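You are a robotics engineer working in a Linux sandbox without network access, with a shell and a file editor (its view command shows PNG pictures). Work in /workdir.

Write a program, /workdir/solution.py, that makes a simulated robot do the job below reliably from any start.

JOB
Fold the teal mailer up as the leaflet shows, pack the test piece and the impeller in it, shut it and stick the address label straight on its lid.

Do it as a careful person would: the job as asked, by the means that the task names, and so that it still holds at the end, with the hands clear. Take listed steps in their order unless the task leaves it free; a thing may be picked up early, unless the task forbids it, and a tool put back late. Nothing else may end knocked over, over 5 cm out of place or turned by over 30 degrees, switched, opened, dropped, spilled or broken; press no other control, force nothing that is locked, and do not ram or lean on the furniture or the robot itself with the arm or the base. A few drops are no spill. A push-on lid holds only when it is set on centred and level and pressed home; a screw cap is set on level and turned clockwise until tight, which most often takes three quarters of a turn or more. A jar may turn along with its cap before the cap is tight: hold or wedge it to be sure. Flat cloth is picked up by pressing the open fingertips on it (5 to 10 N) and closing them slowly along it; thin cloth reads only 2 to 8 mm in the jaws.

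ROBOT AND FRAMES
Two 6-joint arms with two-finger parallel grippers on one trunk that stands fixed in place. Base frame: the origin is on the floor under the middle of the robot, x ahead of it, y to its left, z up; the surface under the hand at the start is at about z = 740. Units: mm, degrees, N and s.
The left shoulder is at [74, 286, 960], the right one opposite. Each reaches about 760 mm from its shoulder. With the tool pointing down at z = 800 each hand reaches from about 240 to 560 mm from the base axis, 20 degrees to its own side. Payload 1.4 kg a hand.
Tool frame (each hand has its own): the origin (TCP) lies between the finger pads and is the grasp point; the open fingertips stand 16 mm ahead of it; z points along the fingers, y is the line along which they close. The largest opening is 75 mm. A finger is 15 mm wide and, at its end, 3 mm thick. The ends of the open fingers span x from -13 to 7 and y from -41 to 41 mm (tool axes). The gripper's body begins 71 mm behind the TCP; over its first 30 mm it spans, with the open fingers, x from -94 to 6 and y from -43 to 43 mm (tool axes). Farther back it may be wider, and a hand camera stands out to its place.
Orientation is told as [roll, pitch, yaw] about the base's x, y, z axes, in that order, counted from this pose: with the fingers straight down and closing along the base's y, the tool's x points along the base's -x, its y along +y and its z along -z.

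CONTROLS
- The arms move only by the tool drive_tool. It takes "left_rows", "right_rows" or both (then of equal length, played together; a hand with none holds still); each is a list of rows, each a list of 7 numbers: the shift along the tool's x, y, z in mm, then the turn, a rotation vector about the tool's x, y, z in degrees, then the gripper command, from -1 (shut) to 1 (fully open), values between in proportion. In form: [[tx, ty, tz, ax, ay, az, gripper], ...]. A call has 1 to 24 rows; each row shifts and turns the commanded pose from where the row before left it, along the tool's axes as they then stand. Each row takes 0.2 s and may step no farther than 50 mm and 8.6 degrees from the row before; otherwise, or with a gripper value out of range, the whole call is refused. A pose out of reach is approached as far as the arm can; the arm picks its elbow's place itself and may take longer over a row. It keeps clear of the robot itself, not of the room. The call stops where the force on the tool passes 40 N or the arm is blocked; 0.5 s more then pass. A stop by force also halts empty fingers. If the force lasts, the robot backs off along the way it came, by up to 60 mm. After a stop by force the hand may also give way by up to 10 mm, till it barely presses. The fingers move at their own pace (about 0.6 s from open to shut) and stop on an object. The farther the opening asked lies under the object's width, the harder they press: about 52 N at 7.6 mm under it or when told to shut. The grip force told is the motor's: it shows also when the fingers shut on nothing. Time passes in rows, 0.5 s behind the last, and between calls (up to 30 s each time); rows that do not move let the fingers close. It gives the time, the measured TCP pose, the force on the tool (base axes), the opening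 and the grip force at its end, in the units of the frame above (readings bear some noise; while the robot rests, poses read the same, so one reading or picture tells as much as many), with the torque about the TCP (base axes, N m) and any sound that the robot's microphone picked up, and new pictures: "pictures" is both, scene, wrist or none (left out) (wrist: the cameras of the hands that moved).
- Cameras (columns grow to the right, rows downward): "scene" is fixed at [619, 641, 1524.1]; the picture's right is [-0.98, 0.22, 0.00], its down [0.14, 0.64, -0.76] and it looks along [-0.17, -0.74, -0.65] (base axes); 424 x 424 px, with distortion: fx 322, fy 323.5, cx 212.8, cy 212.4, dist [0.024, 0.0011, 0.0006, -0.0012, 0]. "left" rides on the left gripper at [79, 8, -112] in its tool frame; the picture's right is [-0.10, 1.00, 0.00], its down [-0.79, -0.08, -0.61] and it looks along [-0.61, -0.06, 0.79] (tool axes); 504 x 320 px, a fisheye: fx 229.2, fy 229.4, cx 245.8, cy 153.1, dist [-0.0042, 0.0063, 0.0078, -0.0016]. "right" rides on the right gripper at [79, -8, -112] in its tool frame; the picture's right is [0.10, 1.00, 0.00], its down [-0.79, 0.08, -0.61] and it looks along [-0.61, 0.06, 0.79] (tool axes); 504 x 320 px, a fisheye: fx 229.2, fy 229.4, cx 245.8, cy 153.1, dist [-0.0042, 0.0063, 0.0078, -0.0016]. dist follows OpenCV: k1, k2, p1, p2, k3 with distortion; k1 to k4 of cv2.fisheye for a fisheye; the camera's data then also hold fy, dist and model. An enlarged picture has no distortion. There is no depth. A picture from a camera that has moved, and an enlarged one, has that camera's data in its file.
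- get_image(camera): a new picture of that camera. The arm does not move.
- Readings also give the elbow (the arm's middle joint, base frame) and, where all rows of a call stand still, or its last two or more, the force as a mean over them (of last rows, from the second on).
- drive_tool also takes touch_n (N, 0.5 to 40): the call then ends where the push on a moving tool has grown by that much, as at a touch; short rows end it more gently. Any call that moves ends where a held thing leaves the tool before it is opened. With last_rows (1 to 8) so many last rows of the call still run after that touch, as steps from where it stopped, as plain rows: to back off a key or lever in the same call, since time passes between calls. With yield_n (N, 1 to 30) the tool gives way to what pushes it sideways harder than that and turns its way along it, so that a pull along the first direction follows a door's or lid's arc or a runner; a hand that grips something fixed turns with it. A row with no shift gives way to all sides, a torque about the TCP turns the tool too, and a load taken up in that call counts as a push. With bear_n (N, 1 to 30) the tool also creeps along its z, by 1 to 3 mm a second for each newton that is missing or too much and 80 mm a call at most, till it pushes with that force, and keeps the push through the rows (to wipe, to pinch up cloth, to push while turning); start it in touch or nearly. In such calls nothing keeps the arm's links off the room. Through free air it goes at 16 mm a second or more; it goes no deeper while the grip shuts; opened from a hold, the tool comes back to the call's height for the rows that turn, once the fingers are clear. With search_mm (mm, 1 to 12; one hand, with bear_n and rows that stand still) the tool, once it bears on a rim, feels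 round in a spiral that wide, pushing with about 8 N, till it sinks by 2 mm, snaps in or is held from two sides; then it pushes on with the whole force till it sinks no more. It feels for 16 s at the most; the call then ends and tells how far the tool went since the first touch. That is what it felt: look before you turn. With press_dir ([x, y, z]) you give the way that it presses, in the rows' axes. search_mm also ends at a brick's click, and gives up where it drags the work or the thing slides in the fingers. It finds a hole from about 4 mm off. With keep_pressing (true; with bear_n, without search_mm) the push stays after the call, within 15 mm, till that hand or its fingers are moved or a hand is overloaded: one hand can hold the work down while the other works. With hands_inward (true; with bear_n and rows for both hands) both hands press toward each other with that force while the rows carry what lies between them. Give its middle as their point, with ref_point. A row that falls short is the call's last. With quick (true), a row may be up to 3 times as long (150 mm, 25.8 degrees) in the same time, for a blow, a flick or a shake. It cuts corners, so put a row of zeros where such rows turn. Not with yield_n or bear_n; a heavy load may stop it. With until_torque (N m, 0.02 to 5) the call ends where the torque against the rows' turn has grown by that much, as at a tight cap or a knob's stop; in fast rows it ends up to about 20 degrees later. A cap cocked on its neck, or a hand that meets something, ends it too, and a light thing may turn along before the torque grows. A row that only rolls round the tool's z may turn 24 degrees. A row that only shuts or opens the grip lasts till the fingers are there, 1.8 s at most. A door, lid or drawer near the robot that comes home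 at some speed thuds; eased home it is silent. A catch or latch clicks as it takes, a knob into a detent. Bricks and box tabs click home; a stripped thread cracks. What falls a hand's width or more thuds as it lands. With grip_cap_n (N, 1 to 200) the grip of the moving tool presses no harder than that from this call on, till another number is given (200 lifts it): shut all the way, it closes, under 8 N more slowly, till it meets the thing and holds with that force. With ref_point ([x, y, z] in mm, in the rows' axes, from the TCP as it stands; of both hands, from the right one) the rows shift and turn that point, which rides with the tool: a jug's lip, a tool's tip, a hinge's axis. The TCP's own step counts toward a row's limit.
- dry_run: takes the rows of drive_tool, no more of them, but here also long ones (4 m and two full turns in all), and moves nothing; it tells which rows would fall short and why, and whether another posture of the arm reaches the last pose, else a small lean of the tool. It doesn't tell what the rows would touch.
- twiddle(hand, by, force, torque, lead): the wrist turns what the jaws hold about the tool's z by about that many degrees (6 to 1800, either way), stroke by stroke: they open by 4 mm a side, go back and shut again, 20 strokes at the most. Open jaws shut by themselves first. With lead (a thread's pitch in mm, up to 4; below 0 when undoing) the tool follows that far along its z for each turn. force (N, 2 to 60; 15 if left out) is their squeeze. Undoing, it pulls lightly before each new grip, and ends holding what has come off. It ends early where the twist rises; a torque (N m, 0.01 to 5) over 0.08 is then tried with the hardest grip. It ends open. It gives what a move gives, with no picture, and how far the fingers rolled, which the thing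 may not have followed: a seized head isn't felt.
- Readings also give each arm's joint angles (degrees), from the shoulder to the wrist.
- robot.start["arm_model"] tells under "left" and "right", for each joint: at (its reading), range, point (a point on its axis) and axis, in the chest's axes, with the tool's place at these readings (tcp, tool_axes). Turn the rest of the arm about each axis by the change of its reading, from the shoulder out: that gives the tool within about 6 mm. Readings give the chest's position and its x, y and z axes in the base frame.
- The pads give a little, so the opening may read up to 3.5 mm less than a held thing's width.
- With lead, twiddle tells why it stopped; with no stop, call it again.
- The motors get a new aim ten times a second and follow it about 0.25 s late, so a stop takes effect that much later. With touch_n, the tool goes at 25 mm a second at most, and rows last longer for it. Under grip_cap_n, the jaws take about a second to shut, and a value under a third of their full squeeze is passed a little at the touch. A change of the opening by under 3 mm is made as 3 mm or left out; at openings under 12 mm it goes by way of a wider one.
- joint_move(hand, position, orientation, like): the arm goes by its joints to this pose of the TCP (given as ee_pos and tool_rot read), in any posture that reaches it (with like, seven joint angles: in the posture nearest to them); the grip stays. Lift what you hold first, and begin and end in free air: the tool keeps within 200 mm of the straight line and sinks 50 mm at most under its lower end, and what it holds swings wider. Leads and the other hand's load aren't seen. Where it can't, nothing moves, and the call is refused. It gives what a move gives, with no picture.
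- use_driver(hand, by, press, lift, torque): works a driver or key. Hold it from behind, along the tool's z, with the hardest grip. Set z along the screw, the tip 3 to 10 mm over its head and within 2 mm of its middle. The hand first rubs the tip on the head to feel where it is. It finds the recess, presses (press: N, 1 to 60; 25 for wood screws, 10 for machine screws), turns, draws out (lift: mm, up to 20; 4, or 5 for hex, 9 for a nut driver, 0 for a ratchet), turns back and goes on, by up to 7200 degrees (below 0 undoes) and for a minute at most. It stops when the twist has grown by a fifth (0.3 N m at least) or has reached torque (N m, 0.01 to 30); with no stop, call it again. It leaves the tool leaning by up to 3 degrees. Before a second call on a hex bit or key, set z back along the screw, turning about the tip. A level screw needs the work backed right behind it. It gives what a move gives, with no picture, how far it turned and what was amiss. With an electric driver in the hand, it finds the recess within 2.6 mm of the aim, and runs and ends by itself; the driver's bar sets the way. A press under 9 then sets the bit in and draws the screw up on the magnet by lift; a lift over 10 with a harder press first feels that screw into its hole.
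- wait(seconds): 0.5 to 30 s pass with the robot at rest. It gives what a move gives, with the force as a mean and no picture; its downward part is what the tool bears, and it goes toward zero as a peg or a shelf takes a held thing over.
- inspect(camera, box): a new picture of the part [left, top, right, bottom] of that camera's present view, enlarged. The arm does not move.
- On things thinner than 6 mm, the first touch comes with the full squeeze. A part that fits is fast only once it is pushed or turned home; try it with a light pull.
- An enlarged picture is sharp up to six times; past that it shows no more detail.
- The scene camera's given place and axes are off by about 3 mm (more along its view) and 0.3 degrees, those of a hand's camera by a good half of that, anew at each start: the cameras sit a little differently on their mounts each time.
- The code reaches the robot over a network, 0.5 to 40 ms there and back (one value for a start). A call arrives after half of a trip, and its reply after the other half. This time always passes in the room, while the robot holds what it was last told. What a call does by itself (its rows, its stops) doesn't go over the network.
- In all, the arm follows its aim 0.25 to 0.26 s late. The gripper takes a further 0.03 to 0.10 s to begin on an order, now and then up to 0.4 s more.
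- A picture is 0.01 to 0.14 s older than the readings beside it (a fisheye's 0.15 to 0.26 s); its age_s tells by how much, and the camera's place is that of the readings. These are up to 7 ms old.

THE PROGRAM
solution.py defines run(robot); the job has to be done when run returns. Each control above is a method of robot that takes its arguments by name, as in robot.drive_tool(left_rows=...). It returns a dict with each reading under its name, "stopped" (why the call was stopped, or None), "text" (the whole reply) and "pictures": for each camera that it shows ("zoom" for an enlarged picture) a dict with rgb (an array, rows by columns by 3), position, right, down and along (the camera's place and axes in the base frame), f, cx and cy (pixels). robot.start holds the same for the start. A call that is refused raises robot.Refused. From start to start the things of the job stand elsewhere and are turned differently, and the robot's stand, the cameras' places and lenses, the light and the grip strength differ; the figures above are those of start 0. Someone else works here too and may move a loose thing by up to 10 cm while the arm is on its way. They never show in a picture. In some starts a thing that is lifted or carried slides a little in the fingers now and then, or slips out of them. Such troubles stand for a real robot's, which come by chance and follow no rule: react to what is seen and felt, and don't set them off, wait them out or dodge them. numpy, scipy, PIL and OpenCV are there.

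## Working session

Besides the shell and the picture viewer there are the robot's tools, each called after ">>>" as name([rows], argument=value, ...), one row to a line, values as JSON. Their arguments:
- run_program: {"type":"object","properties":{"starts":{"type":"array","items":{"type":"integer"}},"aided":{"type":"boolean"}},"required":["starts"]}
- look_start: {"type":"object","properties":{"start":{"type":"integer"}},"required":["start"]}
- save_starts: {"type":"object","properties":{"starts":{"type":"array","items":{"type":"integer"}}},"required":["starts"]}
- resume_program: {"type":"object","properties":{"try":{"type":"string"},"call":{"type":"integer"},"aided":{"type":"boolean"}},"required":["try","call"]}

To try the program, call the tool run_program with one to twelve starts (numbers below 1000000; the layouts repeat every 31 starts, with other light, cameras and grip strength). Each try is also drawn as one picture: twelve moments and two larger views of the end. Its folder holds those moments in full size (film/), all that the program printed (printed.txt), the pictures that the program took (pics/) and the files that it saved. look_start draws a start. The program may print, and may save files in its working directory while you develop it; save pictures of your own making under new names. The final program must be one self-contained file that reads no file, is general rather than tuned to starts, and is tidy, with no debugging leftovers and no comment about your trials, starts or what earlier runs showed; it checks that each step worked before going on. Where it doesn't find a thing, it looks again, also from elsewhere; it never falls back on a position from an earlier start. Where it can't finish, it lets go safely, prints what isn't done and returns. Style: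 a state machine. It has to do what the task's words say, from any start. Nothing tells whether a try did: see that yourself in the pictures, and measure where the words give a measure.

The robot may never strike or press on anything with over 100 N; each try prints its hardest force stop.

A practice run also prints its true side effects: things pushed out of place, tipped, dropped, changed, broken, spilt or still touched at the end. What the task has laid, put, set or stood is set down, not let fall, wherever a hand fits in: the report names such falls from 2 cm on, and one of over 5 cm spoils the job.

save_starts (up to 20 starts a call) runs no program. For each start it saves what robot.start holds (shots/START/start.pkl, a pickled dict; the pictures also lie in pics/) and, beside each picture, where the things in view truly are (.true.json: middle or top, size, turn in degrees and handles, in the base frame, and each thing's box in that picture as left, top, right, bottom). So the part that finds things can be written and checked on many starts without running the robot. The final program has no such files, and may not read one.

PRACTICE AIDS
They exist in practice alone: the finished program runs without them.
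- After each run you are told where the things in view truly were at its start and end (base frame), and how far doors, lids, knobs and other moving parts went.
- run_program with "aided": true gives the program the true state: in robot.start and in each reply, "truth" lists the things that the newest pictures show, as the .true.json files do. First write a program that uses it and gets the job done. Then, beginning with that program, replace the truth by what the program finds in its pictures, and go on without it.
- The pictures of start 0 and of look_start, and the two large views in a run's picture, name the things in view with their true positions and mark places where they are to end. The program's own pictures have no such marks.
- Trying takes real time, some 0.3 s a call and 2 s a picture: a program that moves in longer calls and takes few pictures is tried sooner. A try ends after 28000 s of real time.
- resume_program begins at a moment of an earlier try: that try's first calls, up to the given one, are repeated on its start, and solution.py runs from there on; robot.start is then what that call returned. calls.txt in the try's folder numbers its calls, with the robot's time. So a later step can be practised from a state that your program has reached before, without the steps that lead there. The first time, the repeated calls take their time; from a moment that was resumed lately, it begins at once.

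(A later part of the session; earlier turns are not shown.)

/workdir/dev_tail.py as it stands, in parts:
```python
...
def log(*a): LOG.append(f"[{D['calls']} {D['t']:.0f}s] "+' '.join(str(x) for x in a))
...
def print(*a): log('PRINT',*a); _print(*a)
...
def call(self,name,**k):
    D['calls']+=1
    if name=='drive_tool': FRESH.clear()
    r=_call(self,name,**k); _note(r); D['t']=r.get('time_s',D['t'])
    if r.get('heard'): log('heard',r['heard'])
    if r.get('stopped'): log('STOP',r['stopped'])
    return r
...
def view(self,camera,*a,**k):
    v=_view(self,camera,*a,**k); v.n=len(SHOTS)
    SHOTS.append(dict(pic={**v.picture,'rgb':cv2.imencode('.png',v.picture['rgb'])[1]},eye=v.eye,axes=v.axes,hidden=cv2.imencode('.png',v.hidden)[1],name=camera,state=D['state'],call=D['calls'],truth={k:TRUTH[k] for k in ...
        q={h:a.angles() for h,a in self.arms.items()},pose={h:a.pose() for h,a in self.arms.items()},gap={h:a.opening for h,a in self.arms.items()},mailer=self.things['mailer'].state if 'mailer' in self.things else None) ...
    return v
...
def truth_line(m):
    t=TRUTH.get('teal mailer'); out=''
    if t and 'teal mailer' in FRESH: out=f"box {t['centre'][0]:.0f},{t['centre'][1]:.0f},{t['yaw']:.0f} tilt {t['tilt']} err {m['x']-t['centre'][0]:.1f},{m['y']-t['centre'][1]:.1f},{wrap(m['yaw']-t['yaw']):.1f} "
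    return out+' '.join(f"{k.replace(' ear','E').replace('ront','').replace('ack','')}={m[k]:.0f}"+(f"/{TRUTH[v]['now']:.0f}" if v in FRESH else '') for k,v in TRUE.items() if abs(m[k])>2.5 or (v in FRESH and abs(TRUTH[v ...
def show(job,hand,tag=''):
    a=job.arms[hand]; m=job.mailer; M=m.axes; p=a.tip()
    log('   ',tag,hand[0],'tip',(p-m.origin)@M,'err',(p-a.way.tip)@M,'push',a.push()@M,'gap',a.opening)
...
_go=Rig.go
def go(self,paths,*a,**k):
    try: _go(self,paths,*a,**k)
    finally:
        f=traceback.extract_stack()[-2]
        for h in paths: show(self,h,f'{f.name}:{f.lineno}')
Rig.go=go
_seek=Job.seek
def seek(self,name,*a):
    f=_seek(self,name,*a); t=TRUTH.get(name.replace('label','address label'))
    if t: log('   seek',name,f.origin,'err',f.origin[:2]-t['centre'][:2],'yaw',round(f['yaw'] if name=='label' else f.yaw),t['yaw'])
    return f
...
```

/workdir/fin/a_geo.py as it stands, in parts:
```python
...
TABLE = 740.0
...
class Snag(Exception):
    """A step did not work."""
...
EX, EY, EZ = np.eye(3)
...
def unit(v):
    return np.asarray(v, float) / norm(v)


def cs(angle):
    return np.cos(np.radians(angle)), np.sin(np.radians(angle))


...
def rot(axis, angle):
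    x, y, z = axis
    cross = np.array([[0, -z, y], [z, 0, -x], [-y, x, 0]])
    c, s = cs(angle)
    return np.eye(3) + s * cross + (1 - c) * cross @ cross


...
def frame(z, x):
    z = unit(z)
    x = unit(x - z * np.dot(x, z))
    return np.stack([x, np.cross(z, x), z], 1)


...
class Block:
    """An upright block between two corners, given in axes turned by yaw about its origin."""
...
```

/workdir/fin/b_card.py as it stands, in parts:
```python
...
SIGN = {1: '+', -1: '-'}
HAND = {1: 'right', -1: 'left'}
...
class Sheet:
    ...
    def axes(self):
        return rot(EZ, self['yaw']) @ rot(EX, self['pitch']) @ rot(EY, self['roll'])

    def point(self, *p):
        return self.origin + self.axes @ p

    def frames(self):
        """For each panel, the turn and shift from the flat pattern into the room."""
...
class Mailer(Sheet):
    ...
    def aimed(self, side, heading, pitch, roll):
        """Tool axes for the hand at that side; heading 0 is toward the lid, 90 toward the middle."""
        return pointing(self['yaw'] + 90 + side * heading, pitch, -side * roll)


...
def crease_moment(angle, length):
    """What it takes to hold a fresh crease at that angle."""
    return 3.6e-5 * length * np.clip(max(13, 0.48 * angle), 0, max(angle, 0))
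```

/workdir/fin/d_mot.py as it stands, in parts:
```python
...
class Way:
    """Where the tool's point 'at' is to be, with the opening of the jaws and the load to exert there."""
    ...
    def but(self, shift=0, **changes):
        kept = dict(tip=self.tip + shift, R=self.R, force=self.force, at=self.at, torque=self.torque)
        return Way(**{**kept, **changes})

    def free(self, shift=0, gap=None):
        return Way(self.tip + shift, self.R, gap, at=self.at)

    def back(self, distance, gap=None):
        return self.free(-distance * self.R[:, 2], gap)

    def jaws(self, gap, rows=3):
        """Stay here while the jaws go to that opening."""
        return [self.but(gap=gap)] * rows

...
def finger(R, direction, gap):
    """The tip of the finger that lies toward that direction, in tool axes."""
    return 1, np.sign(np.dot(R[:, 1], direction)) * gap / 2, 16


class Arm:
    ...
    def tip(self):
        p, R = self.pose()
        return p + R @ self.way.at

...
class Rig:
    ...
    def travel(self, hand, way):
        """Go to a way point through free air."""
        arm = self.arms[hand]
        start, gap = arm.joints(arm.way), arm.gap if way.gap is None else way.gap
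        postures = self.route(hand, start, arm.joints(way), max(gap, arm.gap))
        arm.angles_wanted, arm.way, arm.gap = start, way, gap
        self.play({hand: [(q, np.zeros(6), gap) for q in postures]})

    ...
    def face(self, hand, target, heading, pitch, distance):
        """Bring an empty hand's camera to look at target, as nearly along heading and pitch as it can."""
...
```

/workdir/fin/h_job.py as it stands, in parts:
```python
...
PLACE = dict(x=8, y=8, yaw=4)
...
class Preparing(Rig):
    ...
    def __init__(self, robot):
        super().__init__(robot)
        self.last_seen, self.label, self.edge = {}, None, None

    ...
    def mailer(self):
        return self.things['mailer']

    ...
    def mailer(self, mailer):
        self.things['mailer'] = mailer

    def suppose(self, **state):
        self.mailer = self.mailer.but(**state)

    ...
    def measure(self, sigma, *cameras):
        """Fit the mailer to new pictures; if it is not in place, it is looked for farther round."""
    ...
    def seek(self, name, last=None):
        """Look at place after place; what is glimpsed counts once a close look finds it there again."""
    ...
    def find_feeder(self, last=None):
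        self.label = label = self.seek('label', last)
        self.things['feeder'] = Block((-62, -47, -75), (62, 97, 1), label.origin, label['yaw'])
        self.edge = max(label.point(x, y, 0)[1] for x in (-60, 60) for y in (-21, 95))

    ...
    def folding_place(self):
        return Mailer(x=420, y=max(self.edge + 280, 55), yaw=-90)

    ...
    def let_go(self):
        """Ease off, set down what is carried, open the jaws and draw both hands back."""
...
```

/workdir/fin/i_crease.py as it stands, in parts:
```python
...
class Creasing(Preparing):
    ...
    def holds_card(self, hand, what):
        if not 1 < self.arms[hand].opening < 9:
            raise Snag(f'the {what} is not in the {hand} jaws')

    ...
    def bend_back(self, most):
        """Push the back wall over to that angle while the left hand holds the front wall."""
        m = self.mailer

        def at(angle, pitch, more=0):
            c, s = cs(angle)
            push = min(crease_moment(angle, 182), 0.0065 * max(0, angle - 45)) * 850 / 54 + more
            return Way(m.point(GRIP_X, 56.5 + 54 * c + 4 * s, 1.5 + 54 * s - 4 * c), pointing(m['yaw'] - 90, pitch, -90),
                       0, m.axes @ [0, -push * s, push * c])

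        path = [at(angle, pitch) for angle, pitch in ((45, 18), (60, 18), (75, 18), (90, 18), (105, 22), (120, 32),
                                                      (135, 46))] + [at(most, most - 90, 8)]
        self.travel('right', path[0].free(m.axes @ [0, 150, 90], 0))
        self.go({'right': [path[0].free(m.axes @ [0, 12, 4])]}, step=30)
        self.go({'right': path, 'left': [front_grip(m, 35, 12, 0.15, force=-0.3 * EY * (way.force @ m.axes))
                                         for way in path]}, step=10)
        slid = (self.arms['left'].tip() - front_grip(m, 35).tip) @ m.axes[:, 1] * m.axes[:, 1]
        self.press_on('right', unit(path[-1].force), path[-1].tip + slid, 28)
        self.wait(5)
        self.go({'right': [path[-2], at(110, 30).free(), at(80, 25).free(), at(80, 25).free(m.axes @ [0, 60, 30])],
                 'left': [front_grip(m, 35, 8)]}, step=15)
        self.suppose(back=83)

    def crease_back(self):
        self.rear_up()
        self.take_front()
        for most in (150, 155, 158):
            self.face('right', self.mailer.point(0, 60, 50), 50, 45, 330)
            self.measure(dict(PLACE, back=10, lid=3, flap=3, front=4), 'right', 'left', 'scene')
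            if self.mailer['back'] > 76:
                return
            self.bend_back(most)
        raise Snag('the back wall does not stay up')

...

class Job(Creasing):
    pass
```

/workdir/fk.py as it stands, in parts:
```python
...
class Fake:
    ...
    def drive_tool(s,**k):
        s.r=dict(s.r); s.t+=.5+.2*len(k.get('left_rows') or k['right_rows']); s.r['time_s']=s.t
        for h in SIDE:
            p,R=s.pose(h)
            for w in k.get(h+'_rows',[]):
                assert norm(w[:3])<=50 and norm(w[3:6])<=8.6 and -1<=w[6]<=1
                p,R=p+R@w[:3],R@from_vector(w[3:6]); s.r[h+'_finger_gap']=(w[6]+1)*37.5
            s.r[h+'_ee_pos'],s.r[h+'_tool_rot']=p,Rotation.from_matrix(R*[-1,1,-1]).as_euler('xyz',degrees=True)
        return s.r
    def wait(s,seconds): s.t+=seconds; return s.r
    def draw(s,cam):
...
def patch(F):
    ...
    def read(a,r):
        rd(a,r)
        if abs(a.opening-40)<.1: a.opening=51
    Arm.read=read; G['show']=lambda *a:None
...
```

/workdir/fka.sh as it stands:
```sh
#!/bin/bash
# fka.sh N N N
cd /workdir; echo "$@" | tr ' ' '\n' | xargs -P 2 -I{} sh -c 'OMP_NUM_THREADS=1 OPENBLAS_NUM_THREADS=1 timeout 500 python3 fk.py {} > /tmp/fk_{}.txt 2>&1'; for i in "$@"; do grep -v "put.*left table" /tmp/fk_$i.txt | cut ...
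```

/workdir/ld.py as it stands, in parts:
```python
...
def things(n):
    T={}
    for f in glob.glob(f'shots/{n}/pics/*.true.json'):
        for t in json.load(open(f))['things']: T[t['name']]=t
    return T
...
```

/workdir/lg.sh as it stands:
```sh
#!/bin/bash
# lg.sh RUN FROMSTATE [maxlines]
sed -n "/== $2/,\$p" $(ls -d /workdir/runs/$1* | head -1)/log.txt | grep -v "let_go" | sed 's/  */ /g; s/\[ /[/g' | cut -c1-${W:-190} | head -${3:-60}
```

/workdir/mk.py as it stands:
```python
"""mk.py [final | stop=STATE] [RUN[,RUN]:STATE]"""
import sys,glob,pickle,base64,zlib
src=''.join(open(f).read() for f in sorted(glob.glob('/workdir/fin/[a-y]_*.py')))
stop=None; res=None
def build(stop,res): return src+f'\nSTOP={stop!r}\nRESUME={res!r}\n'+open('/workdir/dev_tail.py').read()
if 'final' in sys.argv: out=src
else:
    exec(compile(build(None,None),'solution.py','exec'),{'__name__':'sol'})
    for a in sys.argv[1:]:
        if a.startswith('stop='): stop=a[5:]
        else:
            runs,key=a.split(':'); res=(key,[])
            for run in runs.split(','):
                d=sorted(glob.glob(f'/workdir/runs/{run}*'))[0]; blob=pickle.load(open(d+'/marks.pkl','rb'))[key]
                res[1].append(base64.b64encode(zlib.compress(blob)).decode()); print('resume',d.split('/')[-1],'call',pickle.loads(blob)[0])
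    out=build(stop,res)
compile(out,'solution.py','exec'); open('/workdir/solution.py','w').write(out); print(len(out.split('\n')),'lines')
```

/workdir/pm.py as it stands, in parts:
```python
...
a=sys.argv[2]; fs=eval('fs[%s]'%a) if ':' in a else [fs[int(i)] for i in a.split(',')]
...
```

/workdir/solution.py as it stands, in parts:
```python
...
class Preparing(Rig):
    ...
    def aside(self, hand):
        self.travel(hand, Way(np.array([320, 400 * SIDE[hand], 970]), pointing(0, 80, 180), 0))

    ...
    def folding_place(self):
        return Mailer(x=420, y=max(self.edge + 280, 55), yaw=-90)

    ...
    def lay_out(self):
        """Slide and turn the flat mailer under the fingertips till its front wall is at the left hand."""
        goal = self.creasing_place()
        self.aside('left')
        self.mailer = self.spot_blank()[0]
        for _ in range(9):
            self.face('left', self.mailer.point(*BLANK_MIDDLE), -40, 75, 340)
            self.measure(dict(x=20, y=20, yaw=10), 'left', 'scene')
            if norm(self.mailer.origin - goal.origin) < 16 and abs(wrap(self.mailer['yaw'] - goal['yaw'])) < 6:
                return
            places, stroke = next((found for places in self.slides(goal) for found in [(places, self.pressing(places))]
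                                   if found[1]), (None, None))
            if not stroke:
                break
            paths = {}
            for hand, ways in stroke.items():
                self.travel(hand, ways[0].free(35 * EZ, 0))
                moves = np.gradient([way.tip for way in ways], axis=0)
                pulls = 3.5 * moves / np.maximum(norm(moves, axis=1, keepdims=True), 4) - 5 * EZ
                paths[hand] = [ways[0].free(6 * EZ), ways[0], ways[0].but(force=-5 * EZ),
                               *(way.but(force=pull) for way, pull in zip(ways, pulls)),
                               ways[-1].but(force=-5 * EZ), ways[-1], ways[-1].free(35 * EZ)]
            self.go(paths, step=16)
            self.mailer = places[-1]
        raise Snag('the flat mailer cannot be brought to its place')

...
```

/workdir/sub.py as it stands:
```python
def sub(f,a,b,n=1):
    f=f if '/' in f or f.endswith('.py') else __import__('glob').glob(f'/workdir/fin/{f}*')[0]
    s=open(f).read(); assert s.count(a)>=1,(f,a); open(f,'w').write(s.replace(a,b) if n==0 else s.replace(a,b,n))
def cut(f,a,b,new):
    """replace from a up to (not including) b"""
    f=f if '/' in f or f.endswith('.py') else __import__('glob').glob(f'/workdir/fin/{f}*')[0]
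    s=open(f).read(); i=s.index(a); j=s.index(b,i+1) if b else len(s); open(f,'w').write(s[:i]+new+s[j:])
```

```bash
cd /workdir; python3 - <<'E'
from sub import *
sub('i_crease',"""

class Job(Creasing):
    pass
""","")
sub('i_crease',"self.suppose(back=83)","self.suppose(back=88, **{'back ear' + sign: -32 for sign in SIGN.values()})")
sub('i_crease',"self.measure(dict(PLACE, back=10, lid=3, flap=3, front=4), 'right', 'left', 'scene')","self.measure(dict(PLACE, back=10, lid=3, flap=3, front=4), 'right', 'left', 'scene')")
E
cat > fin/j_sides.py <<'E'
# ------------------------------------------------- the job: ears and sides

# For each ear: its end of the floor, how far it is bent, and the tool's aim at the angles of EAR_ANGLES.
EARS = {'front ear': (-1, 153, [(70, 45, 110), (58, 36, 110), (82, 36, 148), (92, 36, 165)]),
        'back ear': (1, 166, [(70, 45, 230), (70, 45, 230), (70, 45, 230), (62, 45, 236)])}
EAR_ANGLES = (0, 95, 140, 165)


def wall_grip(m, angle, down=0, torque=0):
    """The right hand holding the front wall at that angle, leaning away from the left side."""
    (c, s), (cl, sl) = cs(angle), cs(32)
    up = np.array([0, -c, s])
    return Way(m.point(*[38, -56.5, 1.5] + 28 * up), m.axes @ frame(-sl * EX - cl * up, cl * EX - sl * up),
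               force=-down * EZ, torque=-torque * m.axes[:, 0])


def astride(m, side, pitch, lean):
    """Tool axes that point inward at pitch and lean toward the lid, with the jaws across that side's crease."""
    (c, s), (cl, sl) = cs(pitch), cs(lean)
    inward = np.array([-side * c, 0, -s])
    return m.axes @ frame(cl * inward + sl * EY, sl * inward - cl * EY)


def side_grip(m, side, down=0, outward=0, tilt=0, up=0):
    """A hand holding the ear tips or the finished wall at that side; tilt lifts the other side."""
    m = m.but(roll=side * tilt, z=TABLE + 93.3 * cs(tilt)[1] + up)
    return Way(m.point(side * 90, -3, 14), astride(m, side, 90, 25), force=m.axes @ [-side * outward, 0, -down])


class Folding(Creasing):
    """Turns the ears in and rolls the side walls over them."""

    def survey(self, side, **sigma):
        """Measure the mailer with the camera of the free hand at that side."""
        m = self.mailer
        self.face(HAND[side], m.point(20 * side, 10, 50), m['yaw'] + 90 + 50 * side, 45, 300)
        self.measure(dict(PLACE, **sigma), HAND[side], 'scene')

    def take(self):
        """The right hand stands the front wall up and moves the mailer to its place."""
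        self.survey(1, front=8, back=6, lid=3, flap=3)
        m, goal = self.mailer, self.folding_place()
        way = wall_grip(m, m['front'])
        self.travel('right', way.back(85, 36))
        self.go({'right': [way.back(40), way, *way.jaws(0)]})
        self.holds_card('right', 'front wall')
        self.go({'right': [*(wall_grip(m, angle, 12, 0.0065 * (angle - m['front']))
                             for angle in np.linspace(m['front'], 84, 5)[1:]),
                           wall_grip(goal, 84, 3, 0.2), wall_grip(goal, 84, 12, 0.2)]})
        self.suppose(x=goal['x'], y=goal['y'], yaw=goal['yaw'], front=84)

    def fold_ear(self, side, ear):
        """Push an ear round with the shut fingers, so far that it springs back to square."""
        m, hand, name, (end, most, aims) = self.mailer, HAND[side], ear + SIGN[side], EARS[ear]

        def at(angle, load=1.0, radius=43):
            R, t = m.but(**{name: angle}).frames()[name]
            aim = m.aimed(side, *(np.interp(angle, EAR_ANGLES, values) for values in zip(*aims)))
            return Way(R @ [side * (90 + radius), end * 76.5, -3.5] + t, aim,
                       force=load * crease_moment(angle, 58) * 850 / radius * R[:, 2])

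        behind = at(min(m[name], 0) - 22 - 7 * end, radius=52)
        self.travel(hand, behind.back(60, 0))
        self.go({hand: [behind, *map(at, np.linspace(0, most, 9))]}, step=14, turn=7)
        self.wait(2)
        self.go({hand: [at(135, 0.5), at(108, 0), at(108).back(70)]})
        self.suppose(**{name: 90})

    def fold_ears(self, side):
        self.survey(side, front=5, back=5, lid=3, flap=3, **{ear + SIGN[side]: 10 for ear in EARS})
        for ear in EARS:
            self.fold_ear(side, ear)

    def pull_upright(self):
        """The left hand pulls the back wall upright by its ear."""
        m = self.mailer

        def at(angle, pull=0):
            turn = rot(EX, angle - 90)
            arm = turn @ [-89, -38.5, 34.5]
            return Way(m.point(*arm + [0, 56.5, 1.5]), m.axes @ turn @ m.axes.T @ astride(m, -1, 90, 41),
                       force=pull * m.axes @ unit(np.cross(EX, arm)))

        way = at(m['back'])
        self.travel('left', way.back(65, 34))
        self.go({'left': [way.back(20), way, *way.jaws(0)], 'right': [wall_grip(m, 90, 10, 0.23)]})
        self.holds_card('left', 'back ear')
        self.go({'left': [*(at(angle, 3) for angle in np.linspace(m['back'], 93, 5)[1:]), at(93, 5)]}, step=7)
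        self.go({'left': [at(90), *at(90).jaws(26, 2), at(90).back(60)]})
        self.suppose(front=90)

    def clasp(self):
        """The left hand takes the tips of both left ears, which holds the front and the back wall up."""
        self.survey(-1, front=4, back=6, lid=3, flap=3)
        self.pull_upright()
        self.survey(-1, front=4, back=6, lid=3, flap=3)
        m = self.mailer
        way = side_grip(m, -1)
        first = way.free(m.axes @ [0, -0.73, -0.79] * (m['back'] - 91), 30)
        self.travel('left', first.back(90, 30))
        self.go({'left': [first.back(25), first]})
        self.go({'left': first.jaws(0, 6)}, grip_cap_n=7)
        self.holds_card('left', 'pair of ears')
        self.go({'left': [way.but(force=m.axes @ [0, -0.3, -0.95] * pull) for pull in (3, 6)]}, step=4)
        self.go({'left': [*self.arms['left'].way.jaws(0), side_grip(m, -1, 5)]}, grip_cap_n=200)
        way = wall_grip(m, 90)
        self.go({'right': [way, *way.jaws(30, 2), way.back(70)]})
        self.suppose(back=90)

    def raise_side(self, side):
        """The holding hand tilts the mailer, so that a finger gets under the side and can stand it up."""
        m, hand, holder = self.mailer, HAND[side], HAND[-side]

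        def at(angle, radius, pitch):
            (c, s), push = cs(angle), crease_moment(angle, 117) * 1000 / radius
            return Way(m.point(side * (93.3 + radius * c + 3 * s), 0, 1.5 + radius * s - 3 * c),
                       astride(m, side, pitch, 30), force=m.axes @ [-side * push * s, 0, push * c])

        def held(*load, **pose):
            return side_grip(m, -side, *load, **pose)

        R = astride(m, side, 45, 30)
        self.travel(hand, Way(m.point(side * 255, -20, 90), R, 0))
        self.go({holder: [held(2), held(up=4), held(tilt=12, up=4)]})
        self.go({hand: [Way(m.point(side * 240, -15, 45), R), Way(m.point(side * 200, 0, 30), R)]}, step=25)
        self.go({hand: [at(30, 100, 42), at(45, 90, 34), at(58, 85, 26), at(70, 84, 22), at(88, 88, 22)],
                 holder: [held(tilt=6, up=3), held(4), held(8), held(8, 1), held(8, 2)]}, step=12)
        self.suppose(**{'outer' + SIGN[side]: 87})

    def roll(self, side):
        """One finger keeps the outer wall up while the other turns the inner wall over and down."""
        m, hand, holder = self.mailer, HAND[side], HAND[-side]

        def at(pitch, gap, z, push, down, x=96, y=0, lean=30, upper=False):
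            return Way(m.point(side * x, y, z), astride(m, side, pitch, lean), gap, m.axes @ [-side * push, 0, -down],
                       finger(astride(m, side, 22, 30), EZ if upper else -EZ, gap))

        def held(outward):
            return side_grip(m, -side, 8, outward)

        self.go({hand: [at(22, gap, 90, 2, 0, x=97, upper=True) for gap in (12, 24, 36, 48, 48)]})
        self.go({hand: [at(22, 48, 47, 4, 0), at(35, 48, 46, 4.5, 1), at(60, 48, 44, 4, 2), at(90, 48, 40, 2, 3)],
                 holder: [held(4), held(4), held(4), held(2)]}, turn=7)
        self.go({hand: [at(90, 42, 38, 1, 3), at(90, 36, 35, 0, 3), at(90, 26, 33, 0, 3, y=-10, lean=26),
                        at(90, 18, 31, 0, 2, y=-20, lean=22), *[at(90, 11, 31, 0, 1, y=-20, lean=22)] * 2],
                 holder: [held(0)]})
        way = Way(m.point(side * 90, -20, 31), astride(m, side, 90, 22))
        along = way.R[:, 2]
        self.go({hand: way.but(force=2 * along).jaws(0, 5)}, grip_cap_n=12)
        self.go({hand: [way.but(depth * along, force=push * along) for depth, push in ((2, 10), (5, 16), (9, 21), (13, 25))]},
                step=4)
        way = way.free((self.arms[hand].tip() - way.tip) @ along * along)
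        self.go({hand: [way.but(force=3 * along), *way.jaws(30), way.back(65)]}, grip_cap_n=200)
        self.suppose(**{panel + SIGN[side]: 88 for panel in ('outer', 'top', 'inner')})

    def seat(self, side):
        """Press on the wall's top till its tabs click into the floor."""
        m, hand = self.mailer, HAND[side]
        way = Way(m.point(side * 90, 0, 66), m.aimed(side, 20, 75, 270))
        self.travel(hand, way.free(40 * EZ, 0))
        self.go({hand: [way.free(5 * EZ)]})
        for push in (8, 14, 20, 26):
            self.go({hand: [way.but(force=push * unit(way.R[:, 2] - 0.5 * EZ))]})
            if 'click' in self.heard:
                break
        self.go({hand: [way, way.free(45 * EZ)]})
        if 'click' not in self.heard:
            raise Snag(f'the {hand} wall does not click home')
        self.suppose(**{panel + SIGN[side]: 90 for panel in ('outer', 'top', 'inner')})

    def close_side(self, side):
        self.heard = ''
        self.survey(side, front=3, back=4, lid=3, flap=3)
        self.raise_side(side)
        self.measure(dict(x=4, y=4, yaw=2, back=3, **{'outer' + SIGN[side]: 6}), HAND[-side], 'scene')
        self.roll(side)
        self.survey(side, back=3, lid=3, **{panel + SIGN[side]: 8 for panel in ('outer', 'top', 'inner')})
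        self.seat(side)

    def hand_over(self):
        """The right hand takes the finished wall, and the left one lets go."""
        way = side_grip(self.mailer, 1)
        self.travel('right', way.back(90, 30))
        self.go({'right': [way.back(25), way, *way.jaws(0, 2), side_grip(self.mailer, 1, 6)]})
        if not 4 < self.arms['right'].opening < 16:
            raise Snag('the right wall is not in the jaws')
        self.release('left')

    def release(self, hand):
        way = self.arms[hand].way.free()
        self.go({hand: [way, *way.jaws(30, 2), way.back(85)]})


class Job(Folding):
    pass


E
cat > fin/y_run.py <<'E'
# The states in their order, each with the one to go on from after a snag.
STATES = {
    ('calibrate',): ('calibrate',),
    ('find_things',): ('find_things',),
    ('park', 'test piece'): ('park', 'test piece'),
    ('park', 'impeller'): ('park', 'impeller'),
    ('lay_out',): ('lay_out',),
    ('crease_back',): None,
    ('bring_round',): None,
    ('take',): None,
    ('fold_ears', -1): None,
    ('clasp',): None,
    ('fold_ears', 1): None,
    ('close_side', 1): None,
    ('hand_over',): None,
    ('close_side', -1): None,
    ('release', 'right'): None,
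}


def machine(job, state):
    following, snags = dict(zip(STATES, list(STATES)[1:])), dict.fromkeys(STATES, 0)
    while state:
        try:
            getattr(job, state[0])(*state[1:])
            state = following.get(state)
        except Snag as snag:
            print(f'{state[0]}: {snag}')
            job.let_go()
            snags[state] += 1
            state = STATES[state] if snags[state] < 4 else None


def run(robot):
    machine(Job(robot), ('calibrate',))
E
python3 - <<'E'
from sub import *
sub('/workdir/fk.py',"        return s.r\n    def wait","        s.r['heard']='click'; return s.r\n    def wait")
sub('/workdir/fk.py',"if abs(a.opening-40)<.1: a.opening=51","a.opening=51 if abs(a.opening-40)<.1 else max(a.opening,5)")
sub('/workdir/dev_tail.py',"if r.get('heard'): log","if r.get('heard') and 'text' in r and r['heard']!='click': log")
E
python3 mk.py; L=20 ./fka.sh 0 6
```

```text
1709 lines
--- 0 robot 338 cpu 27 calls 132
[59 166s]   ! take 1426 arms -28
[60 168s]   ! take 1427 arms -39
[61 170s]   ! take 1429 arms -25
[62 175s]   ! face 885 arms 2
--- 6 robot 350 cpu 35 calls 138
[63 173s]   ! take 1426 arms -28
[64 176s]   ! take 1427 arms -39
[65 178s]   ! take 1429 arms -24
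[66 182s]   ! face 885 arms 6
[105 282s]   ! raise_side 1507 right feeder -11
[106 284s]   ! raise_side 1508 right feeder -10
```

```bash
cd /workdir; python3 - <<'E'
from sub import *
sub('j_sides',"""        self.survey(1, front=8, back=6, lid=3, flap=3)
""","""        self.aside('left')
        self.survey(1, front=8, back=6, lid=3, flap=3)
""")
sub('h_job',"max(self.edge + 280, 55)","max(self.edge + 305, 55)")
E
python3 mk.py; L=20 ./fka.sh 11 6; grep -n "" solution.py | sed -n '1507,1509p' | cut -c1-150
```

```text
1710 lines
--- 11 robot 336 cpu 30 calls 134
[101 268s]   ! raise_side 1508 right feeder 1
--- 6 robot 208 cpu 24 calls 77
[73 202s] PRINT fold_ears: the left hand cannot reach [511. 325. 802.]
1507:        self.go({holder: [held(2), held(up=4), held(tilt=12, up=4)]})
1508:        self.go({hand: [Way(m.point(side * 240, -15, 45), R), Way(m.point(side * 200, 0, 30), R)]}, step=25)
1509:        self.go({hand: [at(30, 100, 42), at(45, 90, 34), at(58, 85, 26), at(70, 84, 22), at(88, 88, 22)],
```

```bash
cd /workdir; python3 - <<'E'
from sub import *
sub('h_job',"max(self.edge + 305, 55)","np.clip(self.edge + 300, 55, 155)")
sub('j_sides',"""        R = astride(m, side, 45, 30)
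        self.travel(hand, Way(m.point(side * 255, -20, 90), R, 0))
""","""        outside = Way(m.point(side * 238, -10, 45), astride(m, side, 62, 30))
        self.travel(hand, outside.free(m.axes @ [side * 15, -10, 50], 0))
""")
sub('j_sides',"[Way(m.point(side * 240, -15, 45), R), Way(m.point(side * 200, 0, 30), R)]","[outside, Way(m.point(side * 200, 0, 32), astride(m, side, 48, 30))]")
E
python3 mk.py; L=20 ./fka.sh 11 6
```

```text
1710 lines
--- 11 robot 336 cpu 31 calls 134
--- 6 robot 350 cpu 33 calls 139
[106 282s]   ! raise_side 1508 right feeder -10
[107 284s]   ! raise_side 1509 right feeder -5
```

```bash
cd /workdir; python3 - <<'E'
from sub import *
sub('h_job',"""        self.label = label = self.seek('label', last)
        self.things['feeder'] = Block((-62, -47, -75), (62, 97, 1), label.origin, label['yaw'])""","""        self.things['label'] = label = self.seek('label', last)
        self.things['feeder'] = Block((-61, -22, -75), (61, 96, 1), label.origin, label['yaw'])""")
sub('h_job',"self.last_seen, self.label, self.edge = {}, None, None","self.last_seen, self.edge = {}, None")
E
python3 mk.py; L=20 ./fka.sh 6 & wait
```

```text
1710 lines
--- 6 robot 350 cpu 32 calls 139
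```

>>> run_program(starts=[0,6,11], aided=true)

```text
start 0: the program ran to its end; ended at 469 s after 237 calls; force stops 0; side effects: none; picture: runs/064_start0/film.png
truly, at the start (base frame, mm): teal mailer middle [487.0, -158.0, 741.0], turned 99.0 degrees; test piece middle [434.0, 111.0, 749.0], turned 162.0 degrees; teal mailer inside top [483.0, -158.0, 743.0], turned 99.0 degrees; impeller middle [428.0, 209.0, 749.0], turned -119.0 degrees; address label middle [477.0, -477.0, 815.0], turned -125.0 degrees; teal mailer lid middle [315.0, -185.0, 741.0], turned to -0.0 degrees (shut 90.0, open 0.0); teal mailer back wall middle [400.0, -172.0, 741.0], turned to -0.0 degrees (shut 90.0, open 0.0); teal mailer left lid wing middle [331.0, -289.0, 741.0], turned to 0.0 degrees (shut 90.0, open 0.0); teal mailer tuck flap middle [233.0, -198.0, 741.0], turned to -0.0 degrees (shut 90.0, open 0.0); teal mailer left back ear middle [420.0, -285.0, 741.0], turned to 0.0 degrees (shut 90.0, open 0.0); teal mailer right lid wing middle [298.0, -81.0, 741.0], turned to 0.0 degrees (shut 90.0, open 0.0); teal mailer right back ear middle [384.0, -58.0, 741.0], turned to 0.0 degrees (shut 90.0, open 0.0); teal mailer left outer wall middle [507.0, -281.0, 741.0], turned to -0.0 degrees (shut 90.0, open 0.0); teal mailer right inner wall middle [457.0, 34.0, 741.0], turned to 0.0 degrees (shut 90.0, open 0.0); teal mailer right wall top middle [462.0, 0.0, 741.0], turned to 0.0 degrees (shut 90.0, open 0.0); teal mailer right outer wall middle [468.0, -34.0, 741.0], turned to -0.0 degrees (shut 90.0, open 0.0)
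truly, at the end (base frame, mm): teal mailer middle [435.0, 52.0, 741.0], turned -86.0 degrees; test piece middle [546.0, 381.0, 749.0], turned -81.0 degrees; teal mailer inside top [439.0, 53.0, 743.0], turned -86.0 degrees; impeller middle [423.0, 440.0, 749.0], turned -98.0 degrees; address label middle [477.0, -477.0, 815.0], turned -125.0 degrees; teal mailer left front ear middle [372.0, 137.0, 781.0], turned to 93.7 degrees (shut 90.0, open 0.0); teal mailer right front ear middle [367.0, -68.0, 764.0], turned to 0.1 degrees (shut 90.0, open 0.0); teal mailer front wall middle [359.0, 47.0, 765.0], turned to 49.6 degrees (shut 90.0, open 0.0); teal mailer left outer wall middle [427.0, 177.0, 741.0], turned to -0.0 degrees (shut 90.0, open 0.0); teal mailer left lid wing middle [487.0, 161.0, 860.0], turned to -1.1 degrees (shut 90.0, open 0.0); teal mailer left wall top middle [424.0, 212.0, 742.0], turned to 1.0 degrees (shut 90.0, open 0.0); teal mailer left back ear middle [483.0, 171.0, 772.0], turned to 4.1 degrees (shut 90.0, open 0.0); teal mailer right outer wall middle [444.0, -72.0, 742.0], turned to 0.4 degrees (shut 90.0, open 0.0); teal mailer right lid wing middle [501.0, -49.0, 860.0], turned to 0.3 degrees (shut 90.0, open 0.0); teal mailer lid middle [494.0, 56.0, 859.0], turned to 0.3 degrees (shut 90.0, open 0.0); teal mailer right wall top middle [446.0, -107.0, 742.0], turned to 0.1 degrees (shut 90.0, open 0.0)
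truly, parts that move: teal mailer lid turns from 90 (shut) to 0 (open) degrees: -0 at the start, -10.8 to 0.3 on the way, 0.3 at the end; teal mailer back wall turns from 90 (shut) to 0 (open) degrees: -0 at the start, -0 to 159.6 on the way, 89.2 at the end; teal mailer left lid wing turns from 90 (shut) to 0 (open) degrees: 0 at the start, -2 to 0.2 on the way, -1.1 at the end; teal mailer tuck flap turns from 90 (shut) to 0 (open) degrees: -0 at the start, -2.5 to 1 on the way, 1 at the end; teal mailer left back ear turns from 90 (shut) to 0 (open) degrees: 0 at the start, -66.9 to 20.8 on the way, 4.1 at the end; teal mailer right lid wing turns from 90 (shut) to 0 (open) degrees: 0 at the start, 0 to 0.3 on the way, 0.3 at the end; teal mailer right back ear turns from 90 (shut) to 0 (open) degrees: 0 at the start, -66.9 to 0.4 on the way, -32.4 at the end; teal mailer left outer wall turns from 90 (shut) to 0 (open) degrees: -0 at the start, -0 to 1 on the way, -0 at the end
clasp: the back ear is not in the left jaws

start 6: the program ran to its end; ended at 415 s after 218 calls; force stops 0; side effects: none; picture: runs/064_start6/film.png
truly, at the start (base frame, mm): teal mailer middle [414.0, 79.0, 741.0], turned -43.0 degrees; test piece middle [307.0, 343.0, 749.0], turned 15.0 degrees; teal mailer inside top [416.0, 82.0, 743.0], turned -43.0 degrees; impeller middle [420.0, 390.0, 749.0], turned 79.0 degrees; address label middle [406.0, -194.0, 815.0], turned -106.0 degrees; teal mailer left inner wall middle [271.0, 210.0, 741.0], turned to 0.0 degrees (shut 90.0, open 0.0); label feeder middle [442.0, -204.0, 777.0], turned -106.0 degrees; teal mailer left wall top middle [296.0, 187.0, 741.0], turned to -0.0 degrees (shut 90.0,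 open 0.0); teal mailer left outer wall middle [321.0, 163.0, 741.0], turned to -0.0 degrees (shut 90.0, open 0.0); teal mailer left back ear middle [387.0, 220.0, 741.0], turned to 0.0 degrees (shut 90.0, open 0.0); teal mailer left lid wing middle [454.0, 279.0, 741.0], turned to 0.0 degrees (shut 90.0, open 0.0); teal mailer left front ear middle [270.0, 93.0, 741.0], turned to -0.0 degrees (shut 90.0, open 0.0); teal mailer back wall middle [473.0, 144.0, 741.0], turned to -0.0 degrees (shut 90.0, open 0.0); teal mailer lid middle [532.0, 207.0, 741.0], turned to -0.0 degrees (shut 90.0, open 0.0); teal mailer front wall middle [354.0, 14.0, 741.0], turned to 0.0 degrees (shut 90.0, open 0.0); teal mailer right front ear middle [440.0, -63.0, 741.0], turned to -0.0 degrees (shut 90.0, open 0.0)
truly, at the end (base frame, mm): teal mailer middle [421.0, 226.0, 742.0], turned -176.0 degrees; test piece middle [579.0, 470.0, 749.0], turned 109.0 degrees; teal mailer inside top [422.0, 222.0, 743.0], turned -176.0 degrees; impeller middle [520.0, 560.0, 749.0], turned 109.0 degrees; address label middle [406.0, -194.0, 815.0], turned -106.0 degrees; teal mailer lid middle [430.0, 84.0, 823.0], turned to -0.1 degrees (shut 90.0, open 0.0); teal mailer front wall middle [416.0, 312.0, 750.0], turned to 16.3 degrees (shut 90.0, open 0.0); teal mailer tuck flap middle [434.0, 24.0, 880.0], turned to 0.0 degrees (shut 90.0, open 0.0); teal mailer right lid wing middle [325.0, 77.0, 823.0], turned to 0.3 degrees (shut 90.0, open 0.0); teal mailer right front ear middle [301.0, 304.0, 750.0], turned to 0.3 degrees (shut 90.0, open 0.0); teal mailer back wall middle [426.0, 146.0, 763.0], turned to 43.6 degrees (shut 90.0, open 0.0); teal mailer left lid wing middle [535.0,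 90.0, 823.0], turned to 0.2 degrees (shut 90.0, open 0.0); teal mailer right back ear middle [312.0, 140.0, 762.0], turned to 0.3 degrees (shut 90.0, open 0.0); teal mailer left front ear middle [531.0, 318.0, 750.0], turned to 0.1 degrees (shut 90.0, open 0.0); teal mailer right outer wall middle [297.0, 218.0, 742.0], turned to -0.0 degrees (shut 90.0, open 0.0); teal mailer right wall top middle [262.0, 215.0, 742.0], turned to 0.1 degrees (shut 90.0, open 0.0)
truly, parts that move: teal mailer left inner wall turns from 90 (shut) to 0 (open) degrees: 0 at the start, 0 to 0 on the way, 0 at the end; teal mailer left wall top turns from 90 (shut) to 0 (open) degrees: -0 at the start, -0 to -0 on the way, 0 at the end; teal mailer left outer wall turns from 90 (shut) to 0 (open) degrees: -0 at the start, -0 to 1.1 on the way, 0.7 at the end; teal mailer left back ear turns from 90 (shut) to 0 (open) degrees: 0 at the start, 0 to 0.2 on the way, 0.2 at the end; teal mailer left lid wing turns from 90 (shut) to 0 (open) degrees: 0 at the start, 0 to 0.2 on the way, 0.2 at the end; teal mailer left front ear turns from 90 (shut) to 0 (open) degrees: -0 at the start, -0 to 0.1 on the way, 0.1 at the end; teal mailer back wall turns from 90 (shut) to 0 (open) degrees: -0 at the start, -0 to 94.2 on the way, 43.6 at the end; teal mailer lid turns from 90 (shut) to 0 (open) degrees: -0 at the start, -0.1 to 0.4 on the way, -0.1 at the end
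crease_back: the right hand cannot reach [391. 199. 772.]

start 11: the program ran to its end; ended at 525 s after 261 calls; force stops 0; side effects: none; picture: runs/064_start11/film.png
truly, at the start (base frame, mm): teal mailer middle [487.0, 111.0, 741.0], turned -74.0 degrees; test piece middle [302.0, 181.0, 749.0], turned 76.0 degrees; teal mailer inside top [491.0, 112.0, 743.0], turned -74.0 degrees; impeller middle [450.0, 425.0, 749.0], turned 102.0 degrees; address label middle [437.0, -255.0, 815.0], turned -125.0 degrees; teal mailer left front ear middle [373.0, 199.0, 741.0], turned to -0.0 degrees (shut 90.0, open 0.0); teal mailer left wall top middle [444.0, 265.0, 741.0], turned to 0.0 degrees (shut 90.0, open 0.0); teal mailer left inner wall middle [435.0, 298.0, 741.0], turned to 0.0 degrees (shut 90.0, open 0.0); teal mailer left outer wall middle [454.0, 232.0, 741.0], turned to -0.0 degrees (shut 90.0, open 0.0); teal mailer right front ear middle [435.0, -23.0, 741.0], turned to -0.0 degrees (shut 90.0, open 0.0); teal mailer front wall middle [403.0, 88.0, 741.0], turned to 0.0 degrees (shut 90.0, open 0.0); teal mailer left back ear middle [540.0, 245.0, 741.0], turned to 0.0 degrees (shut 90.0, open 0.0); teal mailer right outer wall middle [521.0, -9.0, 741.0], turned to -0.0 degrees (shut 90.0, open 0.0); teal mailer right wall top middle [530.0, -43.0, 741.0], turned to 0.0 degrees (shut 90.0, open 0.0); teal mailer right inner wall middle [539.0, -76.0, 741.0], turned to 0.0 degrees (shut 90.0, open 0.0); label feeder middle [468.0, -277.0, 777.0], turned -125.0 degrees
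truly, at the end (base frame, mm): teal mailer middle [445.0, 80.0, 741.0], turned -93.0 degrees; test piece middle [577.0, 409.0, 749.0], turned -169.0 degrees; teal mailer inside top [449.0, 80.0, 743.0], turned -93.0 degrees; impeller middle [552.0, 530.0, 749.0], turned 127.0 degrees; teal mailer left front ear middle [393.0, 175.0, 781.0], turned to 85.7 degrees (shut 90.0, open 0.0); teal mailer right front ear middle [362.0, -30.0, 765.0], turned to 0.0 degrees (shut 90.0, open 0.0); teal mailer front wall middle [368.0, 85.0, 765.0], turned to 49.7 degrees (shut 90.0, open 0.0); teal mailer left lid wing middle [519.0, 181.0, 859.0], turned to -1.3 degrees (shut 90.0, open 0.0); teal mailer left back ear middle [486.0, 175.0, 774.0], turned to 74.5 degrees (shut 90.0, open 0.0); teal mailer left outer wall middle [452.0, 205.0, 742.0], turned to 0.0 degrees (shut 90.0, open 0.0); teal mailer right outer wall middle [438.0, -44.0, 742.0], turned to 0.2 degrees (shut 90.0, open 0.0); teal mailer left wall top middle [454.0, 240.0, 742.0], turned to 1.1 degrees (shut 90.0, open 0.0); teal mailer lid middle [513.0, 76.0, 859.0], turned to -0.6 degrees (shut 90.0, open 0.0); teal mailer right wall top middle [436.0, -79.0, 742.0], turned to -0.1 degrees (shut 90.0, open 0.0); teal mailer right lid wing middle [506.0, -29.0, 859.0], turned to 0.3 degrees (shut 90.0, open 0.0); teal mailer left inner wall middle [456.0, 274.0, 742.0], turned to 0.4 degrees (shut 90.0, open 0.0)
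truly, parts that move: teal mailer left front ear turns from 90 (shut) to 0 (open) degrees: -0 at the start, -0 to 164.7 on the way, 85.7 at the end; teal mailer left wall top turns from 90 (shut) to 0 (open) degrees: 0 at the start, 0 to 1.2 on the way, 1.1 at the end; teal mailer left inner wall turns from 90 (shut) to 0 (open) degrees: 0 at the start, 0 to 0.4 on the way, 0.4 at the end; teal mailer left outer wall turns from 90 (shut) to 0 (open) degrees: -0 at the start, -0 to 1 on the way, 0 at the end; teal mailer right front ear turns from 90 (shut) to 0 (open) degrees: -0 at the start, -0 to 0.1 on the way, 0 at the end; teal mailer front wall turns from 90 (shut) to 0 (open) degrees: 0 at the start, 0 to 94.7 on the way, 49.7 at the end; teal mailer left back ear turns from 90 (shut) to 0 (open) degrees: 0 at the start, -49.1 to 135.9 on the way, 74.5 at the end; teal mailer right outer wall turns from 90 (shut) to 0 (open) degrees: -0 at the start, -0 to 2.5 on the way, 0.2 at the end
clasp: the back ear is not in the left jaws
```

```bash
cd /workdir; for s in 0 11; do echo "#### $s"; ./lg.sh 064_start$s take 70; done; ./lg.sh 064_start6 lay_out 70 | grep "fit\|PRINT"
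```

```text
#### 0
[205 397s] == take
[210 406s] fit [60, 61] seen 0.95 box 446,35,-112 tilt 0 err 2.0,-4.0,-0.1 f=49/49 b=89/89 bE+=-32/-33 bE-=-32
[212 412s] take:1428 r tip [39.4 -75.5 22.5] err [1.4 -0.6 -0.2] push [-0.1 0.2 0. ] gap 2.2
[213 417s] take:1430 r tip [45.3 -75.7 29.6] err [-0.6 0. 0.3] push [1.1 -0.7 -10.7] gap 2.3
[213 417s] end cpu 2 box 420,57,-92 tilt 0 err 0.0,-2.0,2.0 f=84/84 b=89/87 bE+=-32/-33 bE-=-32
[213 417s] == fold_ears-1
[217 421s] fit [62, 63] seen 0.90 box 420,57,-92 tilt 0 err 1.5,-3.6,0.1 f=83/84 b=88/87 bE+=-32/-33 bE-=-33
[220 431s] fold_ear:1447 l tip [-50.7 -44.6 24.7] err [3.3 -9.5 0.5] push [1.1 -1.7 -1.6] gap 0.0
[222 437s] fold_ear:1449 l tip [-132.6 -43.3 69.7] err [0.1 -2.5 2.1] push [0.7 0.7 -0.8] gap 0.0
[225 448s] fold_ear:1447 l tip [-89.8 91.6 49.7] err [-40.3 49.7 27.7] push [8.2 2.1 -5.7] gap 0.0
[227 452s] fold_ear:1449 l tip [-128.7 -4.7 73. ] err [-0.7 -2.6 0.6] push [0.6 0.6 -1.4] gap 0.0
[227 452s] end cpu 2 box 410,49,-89 tilt 0 err 11.5,4.4,-2.9 f=83/86 b=88/91 bE+=-32 fE-=90/95 bE-=90/4
[227 452s] == clasp
[231 457s] fit [64, 65] seen 0.83 box 410,50,-89 tilt 0 err 0.9,-4.9,-0.5 f=86/86 b=90/91 bE+=-32/-32 fE-=90/95 bE-=90
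[233 463s] pull_upright:1469 l tip [-88.4 16.5 33.9] err [0.6 -1.5 -2.1] push [-0.4 -0.9 1.4] gap 0.0
[233 463s] pull_upright:1469 r tip [37.3 -55.6 30. ] err [-0.7 0.9 0.5] push [0.9 -1.3 -7.1] gap 2.2
[233 463s] end cpu 2 box 410,49,-90 tilt 0 err 0.9,-3.9,0.5 f=86/89 b=90/91 bE+=-32 fE-=90/94 bE-=90/4
[233 463s] PRINT clasp: the back ear is not in the left jaws
#### 11
[229 452s] == take
[234 461s] fit [66, 67] seen 0.87 box 442,83,-112 tilt 0 err 0.9,0.9,-0.3 f=50/50 b=86/86 bE+=-32/-23 bE-=-32
[236 468s] take:1428 r tip [39. -74.7 24.4] err [1. -0.1 1.5] push [-0.6 0.4 -0.5] gap 2.1
[237 472s] take:1430 r tip [48.2 -75.6 31.6] err [2.1 -5.5 2.3] push [-0.4 0. -13.3] gap 2.1
[237 472s] end cpu 2 box 414,106,-90 tilt 0 err 6.0,-0.1,0.0 f=84/85 b=86/85 bE+=-32/-23 bE-=-32
[237 472s] == fold_ears-1
[241 476s] fit [68, 69] seen 0.84 box 413,106,-90 tilt 0 err 0.1,0.0,-0.1 f=87/85 b=86/85 bE+=-32/-23 bE-=-24
[244 487s] fold_ear:1447 l tip [-50.5 -42.3 22.2] err [3.4 -8.8 -0.5] push [1. -1.8 -1. ] gap 0.0
[246 493s] fold_ear:1449 l tip [-132.7 -41.6 66.5] err [0.1 -2.6 1.8] push [0.8 0.5 -0.8] gap 0.0
[249 503s] fold_ear:1447 l tip [-60.4 57.9 28.7] err [-10.9 15.2 6.1] push [0.6 -2.3 4.5] gap 0.0
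[251 508s] fold_ear:1449 l tip [-125.5 -2.1 77.3] err [2.5 -0.8 3.2] push [-0.9 -0.1 1.2] gap 0.0
[251 508s] end cpu 3 box 413,88,-95 tilt 0 err 0.1,18.0,4.9 f=87/89 b=86/76 bE+=-32 fE-=90/86 bE-=90/74
[251 508s] == clasp
[255 513s] fit [70, 71] seen 0.87 box 413,88,-94 tilt 0 err 1.1,-0.0,-0.5 f=87/89 b=75/76 bE+=-32/-22 fE-=90/86 bE-=90/74
[257 519s] pull_upright:1469 l tip [-92.5 17.9 47.4] err [-3.5 -10.1 2.8] push [0.6 2.4 -3.7] gap 0.0
[257 519s] pull_upright:1469 r tip [41.2 -54. 31.6] err [3.2 2.5 2.1] push [-0.8 -0.8 -11.1] gap 2.2
[257 519s] end cpu 2 box 420,81,-97 tilt 0 err -5.9,7.0,2.5 f=87/89 b=75/88 bE+=-32 fE-=90/86 bE-=90/78
[257 519s] PRINT clasp: the back ear is not in the left jaws
[132 228s] fit [41] seen 0.98 box 414,79,-43 tilt 0 err -0.7,-3.0,0.2 
[133 228s] fit [42] seen 1.00 box 414,79,-43 tilt 0 err -1.3,-2.7,0.3 
[137 235s] fit [43, 44] seen 0.99 box 414,79,-43 tilt 0 err -1.1,-2.5,0.3 
[144 254s] fit [45, 46] seen 0.96 box 418,120,-75 tilt 0 err -0.7,-2.5,-0.5 
[151 268s] fit [47, 48] seen 0.97 box 433,181,-118 tilt 0 err -0.8,-1.6,0.3 
[159 285s] fit [49, 50] seen 0.97 box 494,219,-139 tilt 0 err -0.0,-2.3,-0.3 
[166 299s] fit [51, 52] seen 0.97 box 515,227,-147 tilt 0 err 0.1,-2.6,-0.1 
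[173 315s] fit [53, 54] seen 0.98 box 479,230,-151 tilt 0 err -0.7,-2.2,-0.3 
[181 330s] fit [55, 56] seen 0.98 box 436,206,-158 tilt 0 err -0.3,-1.4,0.3 
[188 344s] fit [57, 58] seen 0.96 box 431,208,-170 tilt 0 err -0.5,-1.6,-0.0 
[195 359s] fit [59, 60] seen 0.93 box 418,214,-176 tilt 0 err -0.6,-2.0,0.2 
[212 400s] fit [61, 62, 63] seen 0.85 box 421,215,-176 tilt 0 err -0.9,-1.6,0.2 f=33/33 b=43/42
[214 409s] PRINT crease_back: the right hand cannot reach [391. 199. 772.]
```

```bash
cd /workdir; python3 - <<'E'
from sub import *
sub('/workdir/dev_tail.py',"""def go(self,paths,*a,**k):
    try:""","""def go(self,paths,*a,**k):
    f=traceback.extract_stack()[-2]
    if f.name in SLOW or f'{f.name}:{f.lineno}' in SLOW:
        for i in range(max(map(len,paths.values()))):
            _go(self,{h:[p[min(i,len(p)-1)]] for h,p in paths.items()},*a,**k)
            for h in paths: show(self,h,f'{f.name}:{f.lineno}.{i}')
            for c in CAMS: self.view(c,self.mailer.point(0,20,40),200)
            log('      shot',len(SHOTS)-1,truth_line(self.mailer))
        return
    try:""")
sub('/workdir/mk.py',"stop=None; res=None","stop=None; res=None; slow=[]; cams=['scene']")
sub('/workdir/mk.py',"\\nRESUME={res!r}\\n'","\\nRESUME={res!r}\\nSLOW={slow!r}\\nCAMS={cams!r}\\n'")
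sub('/workdir/mk.py',"        else:\n","        elif a.startswith('slow='): slow=a[5:].split(',')\n        elif a.startswith('cams='): cams=a[5:].split(',')\n        else:\n")
E
cat pm.py; python3 mk.py 064_start0:fold_ears-1 stop=clasp slow=fold_ear:1447
```

```text
import sys,glob
from PIL import Image,ImageDraw
run=sorted(glob.glob('/workdir/runs/%s*'%sys.argv[1]))[-1]; fs=sorted(glob.glob(run+'/pics/*.png'))
a=sys.argv[2]; fs=eval('fs[%s]'%a) if ':' in a else [fs[int(i)] for i in a.split(',')]
nc=int(sys.argv[3]) if len(sys.argv)>3 else 2; sc=float(sys.argv[4]) if len(sys.argv)>4 else 1
ims=[Image.open(f).convert('RGB') for f in fs]; ims=[i.resize((int(i.width*sc),int(i.height*sc)),Image.LANCZOS) for i in ims]
w,h=max(i.width for i in ims),max(i.height for i in ims); M=Image.new('RGB',(w*min(nc,len(ims)),h*((len(ims)+nc-1)//nc)))
for i,(im,f) in enumerate(zip(ims,fs)): ImageDraw.Draw(im).text((3,3),f.split('/')[-1],fill=(255,0,0)); M.paste(im,(w*(i%nc),h*(i//nc)))
M.save('/workdir/pics/m.png'); print(len(fs),M.size)
resume 064_start0 call 213
1720 lines
```

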